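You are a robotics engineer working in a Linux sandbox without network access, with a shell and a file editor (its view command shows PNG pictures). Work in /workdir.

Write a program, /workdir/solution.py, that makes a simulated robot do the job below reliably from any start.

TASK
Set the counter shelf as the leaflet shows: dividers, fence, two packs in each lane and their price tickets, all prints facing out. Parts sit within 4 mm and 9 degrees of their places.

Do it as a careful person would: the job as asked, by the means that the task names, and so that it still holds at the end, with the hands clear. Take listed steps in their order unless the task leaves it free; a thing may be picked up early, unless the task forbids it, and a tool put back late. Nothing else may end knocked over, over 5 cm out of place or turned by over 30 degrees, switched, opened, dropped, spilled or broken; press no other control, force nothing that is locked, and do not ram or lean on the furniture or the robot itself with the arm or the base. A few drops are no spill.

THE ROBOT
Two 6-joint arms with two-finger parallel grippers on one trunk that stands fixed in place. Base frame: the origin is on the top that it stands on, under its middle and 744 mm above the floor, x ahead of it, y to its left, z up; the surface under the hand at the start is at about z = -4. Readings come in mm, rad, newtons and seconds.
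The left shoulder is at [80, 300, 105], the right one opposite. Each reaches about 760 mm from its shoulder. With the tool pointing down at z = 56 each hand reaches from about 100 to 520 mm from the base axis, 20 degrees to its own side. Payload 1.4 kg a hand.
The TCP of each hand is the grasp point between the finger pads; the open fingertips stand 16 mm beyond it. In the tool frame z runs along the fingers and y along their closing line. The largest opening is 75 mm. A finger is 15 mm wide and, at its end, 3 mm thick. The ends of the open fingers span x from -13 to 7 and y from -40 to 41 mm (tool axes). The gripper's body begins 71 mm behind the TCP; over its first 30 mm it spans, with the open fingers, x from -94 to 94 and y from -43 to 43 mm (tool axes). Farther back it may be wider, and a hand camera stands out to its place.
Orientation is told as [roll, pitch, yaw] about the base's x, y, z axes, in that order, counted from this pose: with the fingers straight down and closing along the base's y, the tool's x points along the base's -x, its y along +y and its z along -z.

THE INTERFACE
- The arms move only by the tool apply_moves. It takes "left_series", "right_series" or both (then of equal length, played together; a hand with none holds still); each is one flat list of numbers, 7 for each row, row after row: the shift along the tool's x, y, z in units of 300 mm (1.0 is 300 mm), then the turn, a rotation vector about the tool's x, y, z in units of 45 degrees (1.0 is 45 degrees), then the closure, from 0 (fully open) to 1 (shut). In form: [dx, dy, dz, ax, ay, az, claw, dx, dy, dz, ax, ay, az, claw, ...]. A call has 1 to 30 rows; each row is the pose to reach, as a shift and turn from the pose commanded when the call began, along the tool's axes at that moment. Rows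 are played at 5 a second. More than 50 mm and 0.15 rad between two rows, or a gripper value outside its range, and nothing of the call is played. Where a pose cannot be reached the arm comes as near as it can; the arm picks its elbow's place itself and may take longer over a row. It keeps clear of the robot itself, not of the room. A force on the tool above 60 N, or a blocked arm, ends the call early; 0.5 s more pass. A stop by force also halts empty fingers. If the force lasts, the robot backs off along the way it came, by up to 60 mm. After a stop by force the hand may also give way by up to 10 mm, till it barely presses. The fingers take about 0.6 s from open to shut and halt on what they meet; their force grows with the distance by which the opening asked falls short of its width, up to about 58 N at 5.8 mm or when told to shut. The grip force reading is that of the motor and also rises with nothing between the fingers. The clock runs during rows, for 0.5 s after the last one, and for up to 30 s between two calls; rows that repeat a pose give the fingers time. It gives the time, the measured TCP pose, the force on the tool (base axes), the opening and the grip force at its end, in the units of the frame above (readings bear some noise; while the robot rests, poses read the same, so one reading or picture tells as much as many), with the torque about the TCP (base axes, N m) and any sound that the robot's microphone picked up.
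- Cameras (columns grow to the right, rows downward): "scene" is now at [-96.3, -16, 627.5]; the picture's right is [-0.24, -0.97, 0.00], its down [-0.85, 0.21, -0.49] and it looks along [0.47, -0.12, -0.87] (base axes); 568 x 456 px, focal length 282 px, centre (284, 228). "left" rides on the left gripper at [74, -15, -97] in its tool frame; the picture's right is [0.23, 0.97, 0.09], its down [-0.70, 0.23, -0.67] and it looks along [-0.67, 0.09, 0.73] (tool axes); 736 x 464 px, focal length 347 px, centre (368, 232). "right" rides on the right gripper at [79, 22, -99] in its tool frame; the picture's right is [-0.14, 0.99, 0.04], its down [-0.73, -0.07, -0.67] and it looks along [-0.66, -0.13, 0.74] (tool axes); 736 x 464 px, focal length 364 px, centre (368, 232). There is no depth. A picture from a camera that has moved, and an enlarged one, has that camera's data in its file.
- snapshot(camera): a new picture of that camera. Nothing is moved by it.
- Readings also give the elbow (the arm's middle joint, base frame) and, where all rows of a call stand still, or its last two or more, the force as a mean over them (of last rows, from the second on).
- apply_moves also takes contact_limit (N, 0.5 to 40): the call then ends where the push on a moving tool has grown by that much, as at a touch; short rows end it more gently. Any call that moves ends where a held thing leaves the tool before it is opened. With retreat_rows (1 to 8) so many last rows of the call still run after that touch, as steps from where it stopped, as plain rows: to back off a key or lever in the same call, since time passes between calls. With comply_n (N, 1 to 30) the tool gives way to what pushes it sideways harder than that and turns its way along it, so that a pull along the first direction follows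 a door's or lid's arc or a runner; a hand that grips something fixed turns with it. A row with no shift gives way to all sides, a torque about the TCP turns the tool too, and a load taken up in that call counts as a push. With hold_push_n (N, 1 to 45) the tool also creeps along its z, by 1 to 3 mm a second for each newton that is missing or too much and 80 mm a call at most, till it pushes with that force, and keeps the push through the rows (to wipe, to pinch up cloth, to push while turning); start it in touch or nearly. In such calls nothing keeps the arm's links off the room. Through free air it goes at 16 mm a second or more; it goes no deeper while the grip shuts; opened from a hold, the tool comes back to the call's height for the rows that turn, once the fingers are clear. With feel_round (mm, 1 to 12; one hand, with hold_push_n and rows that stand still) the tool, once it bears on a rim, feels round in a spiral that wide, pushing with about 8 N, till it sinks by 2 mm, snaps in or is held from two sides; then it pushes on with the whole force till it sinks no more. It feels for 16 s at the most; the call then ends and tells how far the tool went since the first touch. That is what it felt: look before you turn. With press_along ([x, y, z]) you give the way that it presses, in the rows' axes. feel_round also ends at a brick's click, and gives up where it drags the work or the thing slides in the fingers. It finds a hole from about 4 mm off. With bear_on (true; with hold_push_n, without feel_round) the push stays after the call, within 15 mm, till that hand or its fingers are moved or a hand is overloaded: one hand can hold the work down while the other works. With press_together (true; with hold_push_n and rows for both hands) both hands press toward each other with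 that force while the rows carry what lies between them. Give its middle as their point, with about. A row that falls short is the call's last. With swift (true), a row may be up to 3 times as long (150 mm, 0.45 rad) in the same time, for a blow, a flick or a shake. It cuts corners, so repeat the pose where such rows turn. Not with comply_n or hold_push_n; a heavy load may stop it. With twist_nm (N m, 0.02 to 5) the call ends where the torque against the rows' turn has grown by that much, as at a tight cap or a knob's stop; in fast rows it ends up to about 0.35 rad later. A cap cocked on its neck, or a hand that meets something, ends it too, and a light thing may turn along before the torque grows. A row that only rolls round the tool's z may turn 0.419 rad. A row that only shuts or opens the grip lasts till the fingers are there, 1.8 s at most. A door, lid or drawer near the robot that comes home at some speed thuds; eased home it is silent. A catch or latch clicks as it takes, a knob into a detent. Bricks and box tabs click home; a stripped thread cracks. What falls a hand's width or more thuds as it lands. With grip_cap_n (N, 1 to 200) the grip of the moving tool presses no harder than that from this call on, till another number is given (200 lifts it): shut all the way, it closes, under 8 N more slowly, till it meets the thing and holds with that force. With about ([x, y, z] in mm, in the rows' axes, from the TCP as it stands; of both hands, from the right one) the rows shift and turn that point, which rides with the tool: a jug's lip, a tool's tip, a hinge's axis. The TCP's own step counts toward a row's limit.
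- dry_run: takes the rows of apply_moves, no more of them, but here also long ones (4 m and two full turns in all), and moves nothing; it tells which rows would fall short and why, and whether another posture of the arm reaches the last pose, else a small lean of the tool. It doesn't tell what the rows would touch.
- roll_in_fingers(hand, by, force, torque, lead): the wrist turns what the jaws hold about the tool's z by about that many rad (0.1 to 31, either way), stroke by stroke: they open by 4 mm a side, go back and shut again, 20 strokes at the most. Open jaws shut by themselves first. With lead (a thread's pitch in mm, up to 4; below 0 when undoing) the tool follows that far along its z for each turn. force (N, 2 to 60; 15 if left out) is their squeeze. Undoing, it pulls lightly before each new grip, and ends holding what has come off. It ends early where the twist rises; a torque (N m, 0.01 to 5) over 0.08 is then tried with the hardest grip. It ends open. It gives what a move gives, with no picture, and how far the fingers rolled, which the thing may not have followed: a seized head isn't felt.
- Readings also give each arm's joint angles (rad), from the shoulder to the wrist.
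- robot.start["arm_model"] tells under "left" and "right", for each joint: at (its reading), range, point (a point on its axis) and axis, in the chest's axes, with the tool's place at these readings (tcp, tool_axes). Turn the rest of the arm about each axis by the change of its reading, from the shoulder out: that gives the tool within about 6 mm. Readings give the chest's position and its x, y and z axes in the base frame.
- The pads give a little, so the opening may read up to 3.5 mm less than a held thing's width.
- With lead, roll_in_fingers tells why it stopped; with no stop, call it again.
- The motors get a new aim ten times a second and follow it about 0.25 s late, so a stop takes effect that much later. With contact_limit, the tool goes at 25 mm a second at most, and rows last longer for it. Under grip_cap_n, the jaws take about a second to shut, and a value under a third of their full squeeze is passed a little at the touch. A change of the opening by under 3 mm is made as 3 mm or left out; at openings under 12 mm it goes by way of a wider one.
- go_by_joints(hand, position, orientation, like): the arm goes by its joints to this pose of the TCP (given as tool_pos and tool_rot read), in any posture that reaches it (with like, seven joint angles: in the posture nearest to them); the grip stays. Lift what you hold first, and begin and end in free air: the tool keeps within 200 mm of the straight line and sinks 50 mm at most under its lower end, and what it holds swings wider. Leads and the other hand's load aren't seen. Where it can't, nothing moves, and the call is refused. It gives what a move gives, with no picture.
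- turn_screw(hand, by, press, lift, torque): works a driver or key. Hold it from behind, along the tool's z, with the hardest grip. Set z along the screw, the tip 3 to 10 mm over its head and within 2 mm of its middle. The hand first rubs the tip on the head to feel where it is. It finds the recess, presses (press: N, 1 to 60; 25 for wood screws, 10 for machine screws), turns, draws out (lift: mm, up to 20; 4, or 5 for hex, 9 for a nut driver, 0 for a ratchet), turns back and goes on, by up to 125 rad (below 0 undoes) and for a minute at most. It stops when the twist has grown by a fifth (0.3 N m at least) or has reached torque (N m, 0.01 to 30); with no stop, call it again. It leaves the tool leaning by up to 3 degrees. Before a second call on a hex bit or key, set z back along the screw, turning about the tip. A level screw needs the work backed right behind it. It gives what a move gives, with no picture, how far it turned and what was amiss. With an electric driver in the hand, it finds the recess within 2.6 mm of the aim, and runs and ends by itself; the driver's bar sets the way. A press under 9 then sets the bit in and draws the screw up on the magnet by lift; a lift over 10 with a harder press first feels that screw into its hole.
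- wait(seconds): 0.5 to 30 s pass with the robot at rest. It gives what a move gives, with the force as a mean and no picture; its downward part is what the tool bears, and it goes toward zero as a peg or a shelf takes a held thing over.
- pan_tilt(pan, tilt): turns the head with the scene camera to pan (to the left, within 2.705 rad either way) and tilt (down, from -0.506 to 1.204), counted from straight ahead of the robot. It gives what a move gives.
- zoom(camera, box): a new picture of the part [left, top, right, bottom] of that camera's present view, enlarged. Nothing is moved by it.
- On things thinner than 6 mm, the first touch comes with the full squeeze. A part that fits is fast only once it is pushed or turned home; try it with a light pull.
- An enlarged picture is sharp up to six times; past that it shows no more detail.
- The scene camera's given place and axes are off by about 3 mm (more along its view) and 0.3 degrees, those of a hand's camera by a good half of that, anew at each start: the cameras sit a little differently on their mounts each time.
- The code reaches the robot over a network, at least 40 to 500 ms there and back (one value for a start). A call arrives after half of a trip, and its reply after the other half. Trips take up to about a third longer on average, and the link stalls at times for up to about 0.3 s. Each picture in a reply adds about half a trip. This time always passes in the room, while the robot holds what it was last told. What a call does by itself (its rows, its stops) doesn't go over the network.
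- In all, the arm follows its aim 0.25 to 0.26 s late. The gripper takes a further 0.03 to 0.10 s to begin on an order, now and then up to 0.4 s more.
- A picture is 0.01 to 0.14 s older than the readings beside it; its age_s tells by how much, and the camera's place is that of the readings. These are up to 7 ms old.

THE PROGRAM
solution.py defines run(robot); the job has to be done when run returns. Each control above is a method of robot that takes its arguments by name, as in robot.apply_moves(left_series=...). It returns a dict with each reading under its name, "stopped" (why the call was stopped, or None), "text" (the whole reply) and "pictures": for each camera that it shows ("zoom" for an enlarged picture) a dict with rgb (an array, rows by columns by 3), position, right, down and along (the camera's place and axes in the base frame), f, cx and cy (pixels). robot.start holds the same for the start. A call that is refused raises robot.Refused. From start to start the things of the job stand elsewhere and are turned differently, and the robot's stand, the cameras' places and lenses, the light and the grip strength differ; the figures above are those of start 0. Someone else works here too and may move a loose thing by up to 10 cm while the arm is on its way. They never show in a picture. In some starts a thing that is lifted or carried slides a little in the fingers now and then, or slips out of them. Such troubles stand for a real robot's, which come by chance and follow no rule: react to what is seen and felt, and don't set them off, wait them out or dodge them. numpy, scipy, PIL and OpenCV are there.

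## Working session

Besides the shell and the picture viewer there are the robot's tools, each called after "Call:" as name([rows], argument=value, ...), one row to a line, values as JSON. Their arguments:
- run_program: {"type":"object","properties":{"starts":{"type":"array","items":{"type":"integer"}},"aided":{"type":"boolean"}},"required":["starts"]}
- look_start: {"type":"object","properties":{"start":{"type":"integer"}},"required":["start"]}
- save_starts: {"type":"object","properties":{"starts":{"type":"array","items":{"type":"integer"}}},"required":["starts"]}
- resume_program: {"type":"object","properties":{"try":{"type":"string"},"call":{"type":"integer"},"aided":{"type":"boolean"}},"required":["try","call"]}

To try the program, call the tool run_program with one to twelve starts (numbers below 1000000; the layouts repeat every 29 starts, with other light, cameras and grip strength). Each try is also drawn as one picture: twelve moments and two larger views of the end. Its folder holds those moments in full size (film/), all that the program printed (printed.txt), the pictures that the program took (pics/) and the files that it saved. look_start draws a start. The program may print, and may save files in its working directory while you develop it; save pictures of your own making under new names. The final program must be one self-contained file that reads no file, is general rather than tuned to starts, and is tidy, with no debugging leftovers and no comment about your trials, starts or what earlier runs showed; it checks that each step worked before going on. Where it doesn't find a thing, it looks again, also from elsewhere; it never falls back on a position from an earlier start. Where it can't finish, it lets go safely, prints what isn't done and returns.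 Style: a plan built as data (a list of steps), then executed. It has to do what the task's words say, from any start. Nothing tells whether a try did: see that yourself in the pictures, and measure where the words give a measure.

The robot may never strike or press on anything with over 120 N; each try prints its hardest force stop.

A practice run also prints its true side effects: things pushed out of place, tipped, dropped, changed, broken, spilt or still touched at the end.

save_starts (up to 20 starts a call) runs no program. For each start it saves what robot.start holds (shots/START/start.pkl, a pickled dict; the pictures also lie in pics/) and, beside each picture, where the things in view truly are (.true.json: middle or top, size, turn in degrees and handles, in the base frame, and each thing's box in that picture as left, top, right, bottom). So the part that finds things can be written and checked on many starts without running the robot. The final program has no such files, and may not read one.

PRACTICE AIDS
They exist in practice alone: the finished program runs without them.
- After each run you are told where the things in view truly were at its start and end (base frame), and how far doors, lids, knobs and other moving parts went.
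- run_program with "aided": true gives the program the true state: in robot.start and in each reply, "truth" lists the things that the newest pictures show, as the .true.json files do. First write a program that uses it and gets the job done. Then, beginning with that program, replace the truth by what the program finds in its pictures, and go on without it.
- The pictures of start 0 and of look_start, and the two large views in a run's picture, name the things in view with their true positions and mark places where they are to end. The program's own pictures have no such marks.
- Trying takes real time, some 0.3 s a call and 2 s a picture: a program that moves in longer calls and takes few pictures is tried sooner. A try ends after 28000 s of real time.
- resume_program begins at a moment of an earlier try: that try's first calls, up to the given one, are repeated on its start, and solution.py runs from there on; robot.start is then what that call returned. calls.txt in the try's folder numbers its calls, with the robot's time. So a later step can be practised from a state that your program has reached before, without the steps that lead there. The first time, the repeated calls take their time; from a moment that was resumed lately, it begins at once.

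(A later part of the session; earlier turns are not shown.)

```bash
cd /workdir && cat src/30_vision.py src/40_survey.py
```

```text
# ---------------------------------------------------------------------------
# Pictures, and fitting shapes to their edges
# ---------------------------------------------------------------------------

DIRECTIONS = 12


def camera_pose(picture):
    axes = np.column_stack([picture["right"], picture["down"], picture["along"]])
    return pose(picture["position"], Rotation.from_matrix(axes).as_matrix())


class View:
    """A picture with its camera, and the parts of the robot that stand in its way."""

    def __init__(self, picture, at=None, blockers=Boxes()):
        self.at = camera_pose(picture) if at is None else at
        self.rgb = np.ascontiguousarray(picture["rgb"], dtype=np.uint8)
        self.f = float(picture["f"])
        self.centre = np.array([picture["cx"], picture["cy"]]) - 0.5
        self.size = np.array(self.rgb.shape[1::-1])
        self.blockers = blockers
        self.white = np.full(3, 150.0)

    @property
    def eye(self):
        return self.at[:3, 3]

    def move_to(self, at):
        self.at, self.blockers = at, self.blockers.placed(at @ inverse(self.at))

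    def local(self, points):
        return (points - self.eye) @ self.at[:3, :3]

    def pixels(self, points):
        local = self.local(np.asarray(points, float))
        return self.centre + self.f * local[..., :2] / np.maximum(local[..., 2:], 1.0)

    def shows(self, points, border=0):
        pixels = self.pixels(points)
        inside = np.all((pixels >= border) & (pixels <= self.size - 1 - border), axis=-1)
        return inside & (self.local(points)[..., 2] > 20)

    def sees(self, points, blockers=Boxes(), border=0):
        return self.shows(points, border) & ~(self.blockers + blockers).hide(self.eye, points).any(axis=1)

    def flow(self, points):
        """How each point's pixel changes as the point moves: N x 2 x 3."""
        local = self.local(points)
        axes = self.at[:3, :3].T
        slope = (local[:, :2] / local[:, 2:])[:, :, None]
        return (axes[None, :2] - slope * axes[2]) * (self.f / local[:, 2])[:, None, None]

    def rays(self, pixels):
        flat = (np.asarray(pixels, float) - self.centre) / self.f
        return np.concatenate([flat, np.ones_like(flat[..., :1])], axis=-1) @ self.at[:3, :3].T

    def at_height(self, pixels, z):
        rays = self.rays(pixels)
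        return self.eye + rays * (z - self.eye[2]) / rays[..., 2:]

    def sample(self, pixels):
        """The picture's colours at a 2-d array of pixel places."""
        return cv2.remap(self.rgb, pixels.astype(np.float32), None, cv2.INTER_LINEAR,
                         borderMode=cv2.BORDER_REPLICATE).astype(np.float32)

    def balance(self, points):
        """Take the colour seen at most of these points as white."""
        if len(points) > 20:
            self.white = np.median(self.sample(self.pixels(points)[None])[0], axis=0) + 1

    def tint(self, points):
        """Hue (degrees, -60 to 300), saturation and brightness at these points."""
        if not len(points):
            return np.zeros((3, 0))
        pixels = self.pixels(points).reshape(len(points), -1, 2)
        rgb = sum(self.sample(pixels + 0.5 * corner[1:]) for corner in SIGNS[:4]) / (4 * self.white)
        hue, saturation, brightness = cv2.split(cv2.cvtColor(rgb.astype(np.float32), cv2.COLOR_RGB2HSV))
        return np.reshape([(hue + 60) % 360 - 60, saturation, brightness], (3, *points.shape[:-1]))

    @cached_property
    def edge_maps(self):
        """For each edge direction, each pixel's distance (quarter pixels) from an edge that runs so."""
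        xx = yy = xy = 0
        for channel in cv2.split(self.rgb):
            smooth = np.log(cv2.GaussianBlur(channel.astype(np.float32), (0, 0), 1.0) + 25)
            dx, dy = cv2.Sobel(smooth, cv2.CV_32F, 1, 0), cv2.Sobel(smooth, cv2.CV_32F, 0, 1)
            xx, yy, xy = xx + dx * dx, yy + dy * dy, xy + dx * dy
        angle, strength = 0.5 * np.arctan2(2 * xy, xx - yy), np.sqrt((xx + yy) / 3) * 1000
        floor = max(60.0, 2.2 * float(np.median(strength[::3, ::3])))
        rows, columns = np.nonzero(cv2.Canny((strength * np.cos(angle)).astype(np.int16),
                                             (strength * np.sin(angle)).astype(np.int16),
                                             floor, 1.5 * floor, L2gradient=True))
        maps = np.ones((DIRECTIONS, *angle.shape), np.uint8)
        for k, layer in enumerate(maps):
            layer[rows, columns] = np.cos(2 * (angle[rows, columns] - k * math.pi / DIRECTIONS)) < 0.8
            layer[:] = np.minimum(4 * cv2.distanceTransform(layer, cv2.DIST_L2, 3).clip(0, 64) + 0.5, 255)
        return maps

    def nearness(self, pixels, tangents, reach):
        """How near (0 to 1) each pixel is to an edge along its tangent; 0 outside the picture."""
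        kind = np.rint(np.arctan2(tangents[..., 0], -tangents[..., 1]) * DIRECTIONS / math.pi).astype(int)
        index = np.rint(pixels).astype(int)
        column, row = np.clip(index[..., 0], 0, self.size[0] - 1), np.clip(index[..., 1], 0, self.size[1] - 1)
        near = np.maximum(0.0, 1 - (self.edge_maps[kind % DIRECTIONS, row, column] / (4.0 * reach)) ** 2)
        return near * (column == index[..., 0]) * (row == index[..., 1])

    def edge_offsets(self, points, directions, bright, reach):
        """Across each edge point: the normal, and the offset and clarity of the nearest clear edge."""
        flow = self.flow(points)
        tangents = unit(np.einsum("nij,nj->ni", flow, directions))
        normals = tangents[:, ::-1] * [1, -1]
        side = np.sign(np.einsum("ni,nij,nj->n", normals, flow, bright))
        steps = np.arange(-2 * math.ceil(reach) - 4, 2 * math.ceil(reach) + 5) / 2
        line = self.pixels(points)[:, None] + normals[:, None] * steps[:, None]
        profile = sum(self.sample(line + tangents[:, None] * along) for along in (-2, -1, 0, 1, 2)) / 5
        slope = ndimage.gaussian_filter1d(profile, 1.4, axis=1, order=1, mode="nearest") * 2
        slope /= profile.mean(axis=(1, 2), keepdims=True) + 25
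        strength = np.where(side[:, None] == 0, np.sqrt((slope ** 2).mean(axis=2)),
                            slope.mean(axis=2) * side[:, None])
        middle, before, after = strength[:, 3:-3], strength[:, 2:-4], strength[:, 4:-2]
        peak = (middle > before) & (middle >= after) & (middle > 0.008)
        merit = peak * middle / (np.abs(middle) + 0.03) * np.exp(-(steps[3:-3] / reach) ** 2)
        rows, best = np.arange(len(points)), merit.argmax(axis=1)
        a, b, c = before[rows, best], middle[rows, best], after[rows, best]
        offsets = steps[3:-3][best] + 0.25 * (a - c) / np.minimum(a - 2 * b + c, -1e-9)
        found = merit[rows, best] > 0
        clarity = found * b * b / (b * b + 0.018 ** 2)
        return np.einsum("ni,nij->nj", normals, flow), offsets * found, clarity


def freedom(shift=(0, 0, 0), turn=(0, 0, 0), size=0.0, axes=np.eye(3)):
    """The expected errors of a pose, as columns of (shift, turn, growth)."""
    columns = np.zeros((7, 7))
    columns[:3, :3], columns[3:6, 3:6], columns[6, 6] = axes * shift, axes * turn, size
    return columns[:, columns.any(axis=0)]


def point_motion(points, pivot):
    """How points move with a shift, a turn and a growth about the pivot: N x 3 x 7."""
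    arm = points - pivot
    out = np.zeros((len(points), 3, 7))
    out[:, :, :3] = np.eye(3)
    out[:, :, 3:6] = np.cross(np.eye(3), arm[:, None]).transpose(0, 2, 1)
    out[:, :, 6] = arm
    return out


class Fit:
    """The pose of a shape that best explains the edges in some views.

    It may differ from the guess by a mix of the columns of `loose`, about `pivot`.
    """

    def __init__(self, views, shape, guess, scale, loose, pivot=None, blockers=Boxes()):
        self.views, self.shape, self.blockers = views, shape, blockers
        self.guess, self.guessed_scale, self.loose = guess, scale, loose
        self.pivot = guess[:3, 3] if pivot is None else pivot
        self.mix = np.zeros(loose.shape[1])
        self.information = np.zeros((7, 7))
        self.support = self.seen = 0.0

    @property
    def change(self):
        return self.loose @ self.mix

    @property
    def merit(self):
        """The support, less something for how far the fit has strayed."""
        return self.support - (0.002 + 0.3 / max(self.seen, 12)) * self.mix @ self.mix

    @property
    def scale(self):
        return self.guessed_scale * (1 + self.change[6])

    @property
    def at(self):
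        change = self.change
        turn = rot_of(change[3:6])
        arm = (1 + change[6]) * turn @ (self.guess[:3, 3] - self.pivot)
        return pose(self.pivot + change[:3] + arm, turn @ self.guess[:3, :3])

    def edges(self, view):
        rows = self.shape.in_sight(view, self.at, self.scale, self.blockers)
        return rows[:, :3], rows[:, 3:6], rows[:, 6:9]

    def refine(self, reaches=(4, 3, 2, 2)):
        for reach in reaches:
            slopes, offsets, clarity = [np.zeros((0, 7))], [[]], [[]]
            for view in self.views:
                points, directions, bright = self.edges(view)
                if len(points):
                    across, offset, clear = view.edge_offsets(points, directions, bright, reach)
                    slopes.append(np.einsum("ni,nij->nj", across, point_motion(points, self.pivot + self.change[:3])))
                    offsets.append(offset)
                    clarity.append(clear)
            slopes, offsets, clarity = np.vstack(slopes), np.concatenate(offsets), np.concatenate(clarity)
            rates, step = slopes @ self.loose, np.zeros_like(self.mix)
            trust = 1 / (0.3 + 0.004 * len(offsets))
            for width in (0.6 * reach, 0.4 * reach, 0.3 * reach):
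                weights = trust * clarity / (1 + ((offsets - rates @ step) / width) ** 2) ** 2
                step = np.linalg.solve(rates.T @ (rates * weights[:, None]) + np.eye(len(step)),
                                       rates.T @ (weights * offsets) - self.mix)
            self.mix = self.mix + step
            self.information = slopes.T @ (slopes * weights[:, None])
            self.seen = len(offsets)
            self.support = float(np.sum(clarity * np.exp(-((offsets - rates @ step) / 1.2) ** 2))) / max(self.seen, 12)
        return self

    def search(self, tries=1500, rivals=3):
        """Find the pose from far off: breed random mixes on the edge maps, and refine the best."""
        random = np.random.default_rng(0)
        parts = []
        for view in self.views:
            points, directions, _ = self.edges(view)
            some = random.permutation(len(points))[:240 // len(self.views)]
            if len(some):
                flow = view.flow(points[some])
                parts.append((view, view.pixels(points[some]), np.einsum("nij,nj->ni", flow, directions[some]),
                              (flow @ point_motion(points[some], self.pivot) @ self.loose).reshape(2 * len(some), -1)))
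        if not parts:
            return self
        rates = np.vstack([part[3] for part in parts])
        gains, ways = np.linalg.eigh(rates.T @ rates * 2 / len(rates))
        gains = np.sqrt(np.maximum(gains, 1e-9))
        mixes = random.normal(size=(tries, len(gains))) * 1.2
        mixes[0] = 0
        reach = max(4.0, 0.35 * gains.max())
        while True:
            merit = sum(view.nearness(pixels + (mixes @ rate.T).reshape(len(mixes), -1, 2), tangents, reach).sum(axis=1)
                        for view, pixels, tangents, rate in parts) * 2 / len(rates)
            mixes = mixes[np.argsort(0.002 * (mixes ** 2).sum(axis=1) - merit)]
            done = reach <= 2.5
            mixes = mixes[apart(mixes @ ways * gains, 3.0 if done else 0.6 * reach, rivals if done else 16)]
            if done:
                break
            brood = random.normal(size=(tries // 32, *mixes.shape)) * np.minimum(0.35 * reach / gains, 0.6) @ ways.T
            mixes = np.vstack([mixes, *(mixes + brood)])
            reach = max(2.5, 0.7 * reach)
        start, results = self.mix, []
        for mix in mixes:
            self.mix = start + mix
            self.refine((3, 2))
            results.append((self.merit, self.mix))
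        self.mix = max(results, key=lambda result: result[0])[1]
        return self.refine((2, 2))


def apart(points, distance, count):
    """The numbers of the first points that keep this distance from those before them."""
    left, chosen = np.arange(len(points)), []
    while len(left) and len(chosen) < count:
        chosen.append(left[0])
        left = left[np.linalg.norm(points[left] - points[left[0]], axis=1) > distance]
    return chosen


# ---------------------------------------------------------------------------
# Telling things in a picture
# ---------------------------------------------------------------------------
# The world's frame is the scene camera's, scaled so that the table lies at TABLE.
# Each arm finds out through its own camera how that frame lies to its joints.

TABLE = -4.0
CELL = 2.0
GRID = np.stack(np.meshgrid(np.arange(-160, 800, CELL), np.arange(-1040, 840, CELL), indexing="ij"), axis=-1)
# Lowest hue, highest hue and least saturation.
HUES = {"red": (-18, 15.5, 0.45), "orange": (15.5, 35.5, 0.5), "yellow": (35.5, 62, 0.5),
        "blue": (198, 236, 0.38), "green": (95, 175, 0.33)}
# Strips of a face (start, end, width; in half sizes) that are printed on the front and plain on the back.
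PRINTED_STRIPS = {"pack": [((-0.6, z), (0.6, z), (0, 0.14)) for z in (0.72, -0.07)],
                  "ticket": [((-0.6, z), (0.6, z), (0, 0.15)) for z in (0.65, 0.5)]}


def level(z, every=1):
    """The grid's points at this height."""
    return np.insert(GRID[::every, ::every], 2, z, axis=-1)


def has_colour(tint, colour, slack=0.0):
    low, high, saturation = HUES[colour]
    return (tint[0] > low - slack) & (tint[0] < high + slack) & (tint[1] > saturation - 0.015 * slack) & (tint[2] > 0.1)


def paint(view, thing, at, blockers, slack=0.0):
    """How well (0 to 1) the view shows the part's colour at this pose, and the hue that it has there."""
    low = {"pack": -0.85, "fence": -0.2}.get(thing.kind, 0.7)
    lattice = itertools.product(np.linspace(-0.88, 0.88, 12), (-0.8, 0, 0.8) if thing.kind == "pack" else (0,),
                                np.linspace(low, 0.95, 5))
    points = apply(at, np.array(list(lattice)) * thing.half)
    tint = view.tint(points[view.sees(points, blockers)])
    if thing.kind == "divider":
        return np.sum((tint[1] < 0.22 + 0.015 * slack) & (tint[2] > 0.3)) / max(tint.shape[1], 12), 0.0
    hues = tint[0, has_colour(tint, thing.colour or "green", slack + 4 * (thing.kind == "pack"))]
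    return min(1.0, 2 * len(hues) / max(tint.shape[1], 12)), float(np.median(hues)) if len(hues) else 0.0


def front_evidence(view, thing, at, blockers):
    """Above 0 if the part's front is where this pose has it, below 0 if its back is there."""
    eye = apply(inverse(at), view.eye)
    side, pixels_per_mm = np.sign(eye[1]), view.f * abs(eye[1]) / (eye @ eye)
    ink = 0.0
    for start, end, width in PRINTED_STRIPS[thing.kind]:
        strip = np.linspace(start, end, 40) + np.linspace((0, 0), width, 4)[:, None]
        points = apply(at, np.insert(strip, 1, side, axis=-1) * thing.half)
        if abs(unit(eye)[1]) > 0.2 and view.sees(points.reshape(-1, 3), blockers.grown(1.0)).all():
            rgb = view.sample(view.pixels(points))
            detail = np.std(rgb - ndimage.gaussian_filter1d(rgb, 4, axis=1)) / (rgb.mean() + 10)
            ink += np.clip(math.log(detail / 0.035 + 1e-3), -1, 1)
    return float(-side * min(pixels_per_mm, 2.0) * ink)


def shadow(body, z, eye=UP * 1e6):
    """The cells of the level z that the eye has in line with these boxes."""
    mask = np.zeros(GRID.shape[:2], np.uint8)
    for corners in body.corners():
        rays = corners - eye
        cells = (eye + rays * (z - eye[2]) / np.minimum(rays[:, 2:], -10.0))[:, :2] - GRID[0, 0]
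        cv2.fillConvexPoly(mask, cv2.convexHull(np.rint(cells[:, ::-1] / CELL).astype(np.int32)), 1)
    return mask > 0


def sweep(view, rows, top, z, mask, count, period=math.pi):
    """The likeliest places and turns at height z of a body with these edge rows, its points `top` on the mask."""
    middle, size = top.mean(axis=0), np.ptp(top[:, :2], axis=0) / 2
    fill = np.ones((2 * int(size.min() / CELL / 2) + 3,) * 2)
    cells = np.argwhere(cv2.morphologyEx(mask.astype(np.uint8), cv2.MORPH_CLOSE, fill))
    rows = rows[np.random.default_rng(0).permutation(len(rows))[:120]]
    padded = np.pad(mask, 80)
    places = (cells + 80) @ (padded.shape[1], 1)
    found = []
    for yaw in np.arange(0, period, 2.5 / size.max()):
        turn = rot_z(yaw)
        steps = np.rint(((top - middle) @ turn.T)[:, :2] / CELL).astype(int) @ (padded.shape[1], 1)
        cover = padded.ravel()[places[:, None] + steps].mean(axis=1)
        spots = np.insert(GRID[0, 0] + CELL * cells[cover > 0.55] - (turn @ middle)[:2], 2, z, axis=1)
        cover = cover[cover > 0.55]
        for some, kept in ((rows[:36], 150), (rows, 60)):
            points = spots[:, None] + some[:, :3] @ turn.T
            pixels = view.pixels(points)
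            merit = cover * view.nearness(pixels, view.pixels(points + some[:, 3:6] @ turn.T) - pixels, 3.5).mean(axis=1)
            best = np.argsort(-merit)[:kept]
            spots, cover, merit = spots[best], cover[best], merit[best]
        found.append(np.column_stack([spots, np.full(len(spots), yaw), merit]))
    found = np.vstack(found)
    found = found[np.argsort(-found[:, 4])]
    phase = found[:, 3] * 2 * math.pi / period
    marks = np.column_stack([found[:, :2], 0.4 * size.max() * np.cos(phase), 0.4 * size.max() * np.sin(phase)])
    return [pose(each[:3], rot_z(each[3])) for each in found[apart(marks, 10.0, count)]]


def best_fit(view, shape, guesses, loose):
    """The best of the fits from these poses and scales, searched once more from where it ended."""
    fit = max((Fit([view], shape, at, scale, loose).search(700, 2) for at, scale in guesses),
              key=lambda each: each.support, default=None)
    return fit and Fit([view], shape, fit.at, fit.scale, 0.4 * loose).search(700, 2)


def find_shelf(view, shelf, scales):
    """The fit of the shelf, found by the green band of its header."""
    guesses = []
    for scale in scales:
        points = level(TABLE + (SHELF_TOP - 2) * scale)
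        mask = ndimage.binary_dilation(has_colour(view.tint(points), "green") & view.shows(points))
        top = np.array([(x, 66.8, SHELF_TOP) for x in np.linspace(-135, 135, 16)]) * scale
        rows = shelf.shape.rows[:, :6] * np.repeat([scale, 1], 3)
        guesses += [(at, scale) for at in sweep(view, rows, top, TABLE, mask, 3, 2 * math.pi)]
    fit = best_fit(view, shelf.shape, guesses, freedom((4, 4, 0), (0, 0, 0.02), 0.02 * (len(scales) > 1)))
    return fit if fit and fit.support > 0.6 else None


def find_leaflet(view, overview, shelf):
    """The leaflet behind the shelf, and the lanes' colours from left to right as its fourth picture has them."""
    leaflet, upright = Thing("leaflet"), rot_z(-math.pi / 2) @ rot_x(-LEAFLET_LEAN)
    guesses = [(pose(shelf.at[:3, 3] + (x, y, 1), upright), 1.0) for x in (130, 230) for y in range(-280, 281, 70)]
    rough = best_fit(overview, leaflet.shape, guesses, freedom((35, 30, 0), (0, 0, 0.13), 0.04))
    fit = Fit([view], leaflet.shape, rough.at, rough.scale, freedom((4, 4, 2), (0.01,) * 3, 0.01),
              blockers=shelf.body()).search()
    leaflet.at, leaflet.scale = fit.at, fit.scale
    patches = np.array([[(x + a, 0, z + b) for a in range(-5, 6) for b in range(-4, 5)]
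                        for x, z in ((127, 214), (145.5, 213), (164, 209), (183, 207))])
    hues, saturations, _ = np.median(view.tint(apply(fit.at, fit.scale * patches)), axis=2)
    if fit.support < 0.6 or saturations.min() < 0.15 or np.diff(np.sort(hues)).min() < 8:
        return None, None
    return leaflet, [COLOURS[rank] for rank in np.argsort(np.argsort(hues))]


def find_walls(view, leaflet, blockers):
    """Walls along the table's far and right edges: the clearest long lines behind and beside the leaflet."""
    best = (0.0,)
    for yaw in yaw_of(leaflet.at) + np.arange(-0.16, 0.161, 0.01):
        frame, merit, edges = pose(leaflet.at[:3, 3], rot_z(yaw)), 0.0, []
        for axis, across, along in ((0, np.arange(380, 800, 4), np.arange(-500, 100, 15)),
                                    (1, np.arange(60, 400, 4), np.arange(-600, 550, 15))):
            flat = np.stack(np.meshgrid(across, along, indexing="ij")[::1 - 2 * axis], axis=-1)
            points = apply(frame, np.insert(flat, 2, 0, axis=-1))
            seen = view.sees(points.reshape(-1, 3), blockers).reshape(flat.shape[:2])
            shade = np.log(view.sample(view.pixels(points)) + 10)
            steps = np.minimum(np.linalg.norm(shade[3:] - shade[:-3], axis=2), 0.2) * (seen[3:] & seen[:-3])
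            merit += steps.mean(axis=1).max()
            edges.append(across[steps.mean(axis=1).argmax()] + 6)
        best = max(best, (merit, *edges, frame), key=lambda each: each[0])
    _, right, far, frame = best
    return boxes([(right, right + 500), (-2000, 2000), (-100, 1500)],
                 [(-2000, 2000), (far, far + 500), (-100, 1500)]).placed(frame)


def find_parts(view, thing, foot, known, region):
    """The merits, hues and poses of parts like this one that stand at the height `foot` in this region."""
    half, blockers = thing.half, bodies(known)
    z = foot + 2 * half[2]
    points = level(z)
    tint = view.tint(points)
    rows = thing.shape.rows[:, :6] * np.repeat([thing.scale, 1], 3)
    if thing.kind == "divider":
        mask = (tint[1] < 0.2) & (tint[2] > 0.7) & (tint[2] > ndimage.uniform_filter(tint[2], 7) + 0.04)
    else:
        mask = has_colour(tint, thing.colour or "green", 4 * (thing.kind == "pack"))
        mask &= tint[2] > 0.45 * (thing.kind == "ticket")
    mask &= view.shows(points) & region
    if thing.kind == "pack":
        taller = blockers[blockers.corners()[:, :, 2].max(axis=1) > z + 20]
        mask |= shadow(taller, z, view.eye) & ndimage.maximum_filter(ndimage.minimum_filter(mask, 3), 11)
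    else:
        bulky = [other for other in known if other.kind not in ("divider", "fence", "ticket")]
        mask = ndimage.binary_dilation(mask)
        mask &= (thing.kind == "fence") | ~shadow(bodies(bulky).grown(2) + view.blockers, z, view.eye)
        rows = rows[rows[:, 2] > -0.2 * half[2]]
    top = np.array([(x, y, 0) for x in np.sin(np.linspace(-1.3, 1.3, 10)) for y in (-1, 1)]) * (half - 3).clip(0)
    loose, out = freedom((3, 3, 0.5), (0, 0, 2 / half[0])), []
    for at in sweep(view, rows, top, foot + half[2], mask & ~shadow(blockers.grown(3), z), 24):
        fit = Fit([view], thing.shape, at, thing.scale, loose, blockers=blockers).refine((4, 3, 3))
        if fit.support * paint(view, thing, fit.at, blockers)[0] > 0.3:
            fit = max(fit, Fit([view], thing.shape, fit.at, thing.scale, 2 * loose, blockers=blockers).search(320, 2),
                      key=lambda each: each.support)
            share, hue = paint(view, thing, fit.at, blockers)
            out.append((fit.support * share * min(1.0, 0.55 + fit.seen / len(thing.shape.rows)), hue, fit.at))
    return out
```

```bash
cd /workdir && cat src/45_world.py src/50_arm.py src/70_rig.py
```

```text
# ---------------------------------------------------------------------------
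# What is known of the table
# ---------------------------------------------------------------------------

# The least merit of a find, and how far from the shelf it is looked for.
SOUGHT = {"pack": (0.6, 700), "sign": (0.3, 800), "fence": (0.45, 500), "divider": (0.55, 480), "ticket": (0.55, 500)}
CLUTTER_CELLS, CLUTTER_HEIGHT = 10, 45.0


class World:
    def __init__(self):
        self.shelf, self.leaflet, self.sign, self.lanes = Thing("shelf"), Thing("leaflet"), Thing("sign"), None
        self.parts = [Thing("divider") for _ in range(3)] + [Thing("fence")]
        self.parts += [Thing(kind, colour) for kind in ("pack", "pack", "ticket") for colour in COLOURS]
        self.walls = self.clutter = Boxes()
        self.bare, self.taken, self.racks = (np.zeros(GRID.shape[:2], bool) for _ in range(3))

    @property
    def known(self):
        return [thing for thing in (self.shelf, self.leaflet, self.sign, *self.parts) if thing.at is not None]

    @property
    def missing(self):
        return [part for part in self.parts if part.at is None]

    @property
    def loose(self):
        return [part for part in self.parts if part.at is not None and part.seat is None]

    @property
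    def loose_plates(self):
        return [part for part in self.loose if part.kind != "pack"]

    def scenery(self):
        """All known things as one shape."""
        rows, count = [], 0
        for thing in self.known:
            rows.append(thing.shape.placed_rows(thing.at, thing.scale))
            rows[-1][:, 12] += count * (rows[-1][:, 12] >= 0)
            count += len(thing.shape.body)
        return Shape(bodies(self.known), np.vstack(rows))

    def balance(self, view):
        """Set the view's white by the table."""
        points = level(TABLE, 10)[10:32, 25:80].reshape(-1, 3)
        view.balance(points[view.sees(points, bodies(self.parts))])
        return view

    def move_shelf(self, at):
        self.shelf.at = at
        for part in self.parts:
            if part.seat is not None:
                part.at = at @ part.seat

    def seat_of(self, at):
        """This pose in the shelf's frame, or None if it lies outside the shelf."""
        seat = inverse(self.shelf.at) @ at
        return seat if np.all(np.abs(seat[:2, 3]) < self.shelf.half[:2]) else None

    def put(self, part, at):
        """Note where a part rests; with None, that it is in a hand or lost."""
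        part.at, part.seat = at, None if at is None else self.seat_of(at)

    def free_poses(self, part):
        """Poses in which the part can stand on bare table, each with the space that is left round it."""
        free = ndimage.binary_closing(self.bare, iterations=2) & ~self.taken
        space = CELL * ndimage.distance_transform_edt(free & ~shadow(bodies(self.known, [part]) + self.clutter, TABLE))
        spots, out = GRID[::8, ::8][space[::8, ::8] > 10], []
        outline = np.array([(x, y, 0) for x in np.linspace(-1, 1, 9) for y in (-1, 1)]) * part.half
        for turn in map(rot_z, np.arange(12) * math.pi / 6):
            cells = (spots[:, None] + (outline @ turn.T)[:, :2] - GRID[0, 0]) / CELL
            left = ndimage.map_coordinates(space, cells.transpose(2, 0, 1), order=0).min(axis=1)
            good, left, chosen = spots[left > 10], left[left > 10], set()
            stretch = [np.abs(np.linalg.norm(good - base[:2], axis=1) - 300) for base in ARM_BASE.values()]
            for awkward in (*stretch, np.maximum(*stretch)):
                order = np.argsort(awkward / 100 + 25 / left)
                chosen.update(order[apart(good[order], 60, 8)])
            out += [(pose((*good[k], TABLE + part.half[2]), turn), left[k]) for k in chosen]
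        return out

    def take_in_fixtures(self, view, overview):
        """Find the shelf, the leaflet and the walls, as far as they are not known."""
        if self.shelf.at is None:
            fit = find_shelf(view, self.shelf, (self.shelf.scale,) if self.lanes else (0.93, 0.97, 1.01, 1.05, 1.09))
            if fit:
                self.move_shelf(fit.at)
                for thing in (self.shelf, self.sign, *self.parts):
                    thing.scale = fit.scale
        if self.shelf.at is not None and not self.lanes:
            leaflet, self.lanes = find_leaflet(view, overview, self.shelf)
            if leaflet:
                self.leaflet = leaflet
                self.walls = find_walls(overview, leaflet, bodies(self.known))

    def take_in_parts(self, view):
        """Find in this view what is missing, and note which way the parts face and where the table is bare."""
        wanted = self.missing
        for kind, (least, radius) in SOUGHT.items():
            region = ~shadow(self.walls, TABLE) & (np.linalg.norm(GRID - self.shelf.at[:2, 3], axis=-1) < radius)
            self.seek(view, kind, least, region)
            fellows = [plate for plate in self.loose_plates if plate.kind == kind]
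            self.seek(view, kind, least, shadow(bodies(fellows).grown(90), TABLE) if fellows else region)
        self.note_facing(view, wanted)
        self.note_table(view)

    def seek(self, view, kind, least, region):
        wanted = [each for each in (self.sign, *self.parts) if each.kind == kind and each.at is None]
        foot = TABLE + RACK_FLOOR * self.shelf.scale * (kind != "pack")
        finds = [(*find, colour) for colour, thing in {each.colour: each for each in wanted}.items()
                 for find in find_parts(view, thing, foot, self.known, region)]
        for merit, hue, at, colour in sorted(finds, key=lambda find: -find[0]):
            thing = next((each for each in wanted if each.colour == colour and each.at is None), None)
            if thing and merit > least and self.could_be(thing, at, hue):
                for plate in self.loose_plates if kind == "pack" else ():
                    if plate.body().clearance(thing.body(at), 9)[0] < 1:
                        plate.at = plate.hue = None
                thing.at, thing.hue, thing.front = at, hue, 0.0

    def could_be(self, thing, at, hue):
        """Whether there is room for the thing here, and its hue goes with those of its kind."""
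        for other in self.parts:
            if thing.colour and other.kind == thing.kind and other.hue is not None:
                order = np.sign(COLOURS.index(thing.colour) - COLOURS.index(other.colour))
                if order * (hue - other.hue) < 6 if order else abs(hue - other.hue) > 9:
                    return False
        others = bodies(self.known, self.loose_plates if thing.kind == "pack" else ())
        return thing.body(at).clearance(others + self.walls, 9)[0] > (4 if thing.kind == "divider" else -4)

    def note_facing(self, view, parts):
        for part in parts:
            if part.kind in PRINTED_STRIPS and part.at is not None:
                part.front += front_evidence(view, part, part.at, bodies(self.known, [part]))
                if part.front < 0:
                    self.put(part, part.at @ HALF_TURN)
                    part.front = -part.front

    def note_table(self, view):
        points = level(TABLE + 10)
        hidden = shadow(bodies(self.known).grown(6) + view.blockers, TABLE + 10, view.eye)
        seen = view.shows(points) & ~hidden & ~shadow(self.walls.grown(25), TABLE) & (GRID[..., 0] > 40)
        seen &= np.linalg.norm(GRID - view.eye[:2], axis=-1) < 1.6 * view.eye[2]
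        _, saturation, brightness = view.tint(points)
        self.taken |= seen & ndimage.binary_opening((saturation > 0.3) | (brightness < 0.3))
        self.bare |= seen & (saturation < 0.2) & (ndimage.morphological_gradient(brightness, 2) < 0.1)
        self.bare |= shadow(bodies(part for part in self.parts if part.kind == "pack").grown(8), TABLE)
        self.racks |= shadow(bodies(self.loose_plates).grown(60), TABLE)
        tiles = [mask.reshape(-1, CLUTTER_CELLS, mask.shape[1] // CLUTTER_CELLS, CLUTTER_CELLS).mean(axis=(1, 3))
                 for mask in (self.taken, self.racks)]
        side = CELL * CLUTTER_CELLS
        self.clutter = joined(boxes([(x, x + side), (y, y + side), (TABLE, TABLE + height)]) for (x, y), height in zip(
            GRID[::CLUTTER_CELLS, ::CLUTTER_CELLS][tiles[0] > 0.1],
            np.where(tiles[1] > 0, RACK_TOP * self.shelf.scale, CLUTTER_HEIGHT)[tiles[0] > 0.1]))


# ---------------------------------------------------------------------------
# An arm, and where it truly is
# ---------------------------------------------------------------------------

# Expected errors: joint zeros (6), sag of shoulder and elbow (2), place (3), lean (2) and
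# scale of the stand, place (3) and turn (3) of the camera on its bracket.
ERROR_SPREAD = np.repeat([0.03, 0.006, 7.0, 0.003, 0.008, 1.3, 0.003], [6, 2, 3, 2, 1, 3, 3])


class Arm:
    """Maps between postures as read and tool poses in the world, and learns that map from its camera."""

    def __init__(self, hand, mount):
        self.hand, self.mount, self.base = hand, mount, ARM_BASE[hand]
        self.errors, self.spread = np.zeros(len(ERROR_SPREAD)), np.diag(ERROR_SPREAD)
        self.slack = np.eye(4)
        self.sightings = 0
        self.q = self.opening = None

    @staticmethod
    def bend(q, errors):
        upper, fore = math.sin(q[1]), math.sin(q[1] + q[2] - FOREARM_BEND)
        return errors[:6] + (0, errors[6] * (upper + 0.7 * fore), errors[7] * fore, 0, 0, 0)

    def tool(self, q, errors=None):
        errors = self.errors if errors is None else errors
        tool, lean = forward(self.hand, q + self.bend(q, errors)), rot_of((*errors[11:13], 0))
        position = self.base + errors[8:11] + (1 + errors[13]) * lean @ (tool[:3, 3] - self.base)
        return self.slack @ pose(position, lean @ tool[:3, :3])

    def camera(self, q, errors=None):
        errors = self.errors if errors is None else errors
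        return self.tool(q, errors) @ self.mount @ pose(errors[14:17], rot_of(errors[17:20]))

    def reach(self, tool, margin=0.0):
        """The posture that brings the tool to this pose, or None."""
        tool, lean = inverse(self.slack) @ tool, rot_of((*self.errors[11:13], 0))
        position = self.base + lean.T @ (tool[:3, 3] - self.base - self.errors[8:11]) / (1 + self.errors[13])
        bent = posture(self.hand, pose(position, lean.T @ tool[:3, :3]), -0.2)
        if bent is None:
            return None
        q = bent - self.bend(bent - self.errors[:6], self.errors)
        return q if min((q - Q_LOW).min(), (Q_HIGH - q).min()) >= margin else None

    def reach_leaning(self, tool, pivot, most, margin=0.03):
        """As reach, but the tool may lean outward about the pivot, by as little as will do."""
        across = unit(np.cross(tool[:3, 3] - self.base, UP))
        for lean in np.arange(0, most + 1e-6, 0.025):
            q = self.reach(pose(pivot, rot_of(lean * across)) @ pose(-pivot) @ tool, margin)
            if q is not None:
                return q
        return None

    def doubt(self, q):
        """How the world may seem shifted and turned about the TCP, for each column of the spread."""
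        camera, tcp = self.camera(q), self.tool(q)[:3, 3]
        moves = [camera @ inverse(self.camera(q, self.errors + 0.01 * column)) for column in self.spread.T]
        return np.array([[*(apply(move, tcp) - tcp), *vector_of(move[:3, :3]), 0] for move in moves]).T / 0.01

    def locate(self, view, q, scenery, blockers=Boxes()):
        """Fit the known scenery to the hand's view and learn from it. Returns whether it fitted."""
        self.slack = np.eye(4)
        view.move_to(self.camera(q))
        loose = np.hstack([self.doubt(q), freedom((1.3,) * 3, (0.003,) * 3)])
        ways, sizes, mixes = np.linalg.svd(loose, full_matrices=False)
        fit = Fit([view], scenery, np.eye(4), 1.0, (ways * sizes)[:, :6], self.tool(q)[:3, 3], blockers)
        fit.search(5000 if self.sightings < 4 else 800)
        if fit.support < 0.45 or fit.seen < 80:
            return False
        count = len(self.errors)
        self.errors = self.errors + self.spread @ (fit.mix @ mixes[:6])[:count]
        left = np.linalg.inv(np.eye(count + 6) + loose.T @ fit.information @ loose)
        self.spread = self.spread @ np.linalg.cholesky(left[:count, :count])
        view.move_to(inverse(fit.at) @ view.at)
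        self.slack = view.at @ inverse(self.camera(q))
        self.sightings += 1
        return True


# ---------------------------------------------------------------------------
# Driving the robot
# ---------------------------------------------------------------------------

# How far friction lets each joint trail its aim. Shaking the aim by this much brings the joint onto it.
FRICTION = np.array([4, 18, -14, 11, 12, 10]) / 1000
# How far each joint gives under a torque, in rad for each N mm.
COMPLIANCE = 1e-3 / np.array([80, 80, 80, 25, 25, 25])
EMPTY_LIFT = 0.3


class Setback(Exception):
    """Something went otherwise than planned; the job takes stock and tries again."""


class Rig:
    """The robot's controls, in terms of postures and views."""

    def __init__(self, robot):
        self.robot, self.pictures = robot, robot.start["pictures"]
        self.arms = [Arm(hand, inverse(forward(hand, self.posture_in(robot.start, hand)))
                         @ camera_pose(self.pictures[hand])) for hand in HANDS]
        self.read(robot.start)
        self.aim = {arm: arm.q for arm in self.arms}
        self.trim = {arm: UP * EMPTY_LIFT for arm in self.arms}  # a shift in x and y, and a lift in N
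        self.closure = dict.fromkeys(self.arms, 0.0)

    @staticmethod
    def posture_in(reply, hand):
        j, side = reply[f"{hand}_joint angles"], 1 if hand == "left" else -1
        return np.array([-side * j[0], j[1], j[3], j[4], side * (j[5] - math.pi / 2), side * j[6]])

    def read(self, reply):
        for arm in self.arms:
            arm.q, arm.opening = self.posture_in(reply, arm.hand), reply[f"{arm.hand}_gripper_width"]
        return reply

    def wake(self):
        """Raise each arm a little by its joints, so that its aim is known exactly."""
        for arm in self.arms:
            aim = arm.q - (0, 0.12, 0, 0, 0, 0)
            tool = forward(arm.hand, aim)
            angles = Rotation.from_matrix(tool[:3, :3] @ TOOL_DOWN).as_euler("xyz")
            with suppress(self.robot.Refused):
                self.read(self.robot.go_by_joints(hand=arm.hand, position=tool[:3, 3].tolist(),
                                                  orientation=angles.tolist()))
                self.aim[arm] = aim

    def play(self, arm, postures, **options):
        for first in range(0, len(postures), 30):
            some, rows = postures[first:first + 30], []
            for q in some:
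                step = inverse(forward(arm.hand, self.aim[arm])) @ forward(arm.hand, q)
                rows += [*step[:3, 3] / 300, *vector_of(step[:3, :3]) * 4 / math.pi, self.closure[arm]]
            try:
                reply = self.read(self.robot.apply_moves(**{f"{arm.hand}_series": list(map(float, rows))}, **options))
            except self.robot.Refused as refusal:
                raise Setback(f"a move was refused: {refusal}") from refusal
            self.aim[arm] = arm.q if reply["stopped"] else some[-1]
            if reply["stopped"]:
                raise Setback(f"the {arm.hand} arm stopped: {reply['stopped']}")

    def trimmed(self, arm, q):
        """The aim that brings the arm to this posture in spite of its sag."""
        rates, (x, y, lift) = jacobian(arm.hand, q), self.trim[arm]
        shift = np.linalg.lstsq(rates, [x, y, 0, 0, 0, 0], rcond=None)[0].clip(-0.04, 0.04)
        return (q + shift + COMPLIANCE * rates[2] * lift).clip(Q_LOW, Q_HIGH)

    def follow(self, arm, postures):
        self.play(arm, [self.trimmed(arm, q) for q in postures])

    def travel(self, arm, corners):
        corners = [self.aim[arm], *corners[1:]]
        self.follow(arm, [q for a, b in zip(corners, corners[1:]) for q in steps_between(arm.hand, a, b)])

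    def glide(self, arm, postures):
        """Go slowly through these postures, shaking off the joints' friction. Returns how far off the last it rests."""
        strengths = np.r_[np.ones(len(postures)), np.linspace(1.5, 0.45, 8), 0]
        shakes = np.outer(strengths * (-1.0) ** np.arange(len(strengths)), FRICTION)
        self.follow(arm, [*postures, *[postures[-1]] * 9] + shakes)
        return (arm.tool(arm.q) - arm.tool(postures[-1]))[:3, 3]

    def settle(self, arm, postures):
        """Glide through free air, and learn from how far off the arm came to rest."""
        off = self.glide(arm, postures)
        if np.any(np.abs(off) > (8, 8, 18)):
            raise Setback(f"something holds the {arm.hand} arm back")
        steady = 0.8 * off - 0.5 * off.clip((-1, -1, -2), (1, 1, 2))
        give = COMPLIANCE @ jacobian(arm.hand, arm.q)[2] ** 2
        self.trim[arm] = (self.trim[arm] - steady / (1, 1, give)).clip((-5, -5, -1), (5, 5, 4))

    def bear(self, arm, weight):
        self.trim[arm][2] = EMPTY_LIFT + weight

    def open_to(self, arm, opening, force=200):
        self.closure[arm] = 1 - min(opening / FULL_OPENING, 1.0)
        self.play(arm, [self.aim[arm]] * 3, grip_cap_n=force)

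    def body(self):
        """The robot as it stands now."""
        return POLE + joined(stand_body(arm.hand) + arm_body(arm.hand, arm.q + arm.bend(arm.q, arm.errors)).grown(5)
                             + gripper_body(arm.opening, arm.mount[:3, 3]).placed(arm.tool(arm.q)).grown(2)
                             for arm in self.arms)

    def hand_view(self, arm):
        picture = self.robot.snapshot(camera=arm.hand)["pictures"][arm.hand]
        fingers = gripper_body(arm.opening)[:2 * len(FINGER)].placed(arm.tool(arm.q)).grown(1.5)
        return View(picture, arm.camera(arm.q), fingers + POLE + joined(
            stand_body(each.hand) + arm_body(each.hand, each.q)[:3] for each in self.arms))

    def zoom(self, corner, share):
        size = np.array(self.pictures["scene"]["rgb"].shape[1::-1])
        box = np.r_[corner * size, (corner + share) * size]
        return self.robot.zoom(camera="scene", box=box.tolist())["pictures"]["zoom"]

    def close_view(self, body):
        """The scene camera's view, enlarged round these boxes."""
        whole = View(self.pictures["scene"])
        places = whole.pixels(body.corners().reshape(-1, 3)) / whole.size
        share = np.clip(np.ptp(places, axis=0).max(), 1 / 6, 1)
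        corner = ((places.min(axis=0) + places.max(axis=0) - share) / 2).clip(0, 1 - share)
        return View(self.zoom(corner, share), blockers=self.body())

    def scene_views(self):
        """The scene camera's whole view: pieced together from enlarged pictures, and plain."""
        tiles = [[self.zoom(np.array([column, row]) / 4, 0.25) for column in range(4)] for row in range(4)]
        pieced = {**tiles[0][0], "rgb": np.vstack([np.hstack([tile["rgb"] for tile in row]) for row in tiles])}
        plain = self.robot.snapshot(camera="scene")["pictures"]["scene"]
        return View(pieced, blockers=self.body()), View(plain, blockers=self.body())
```

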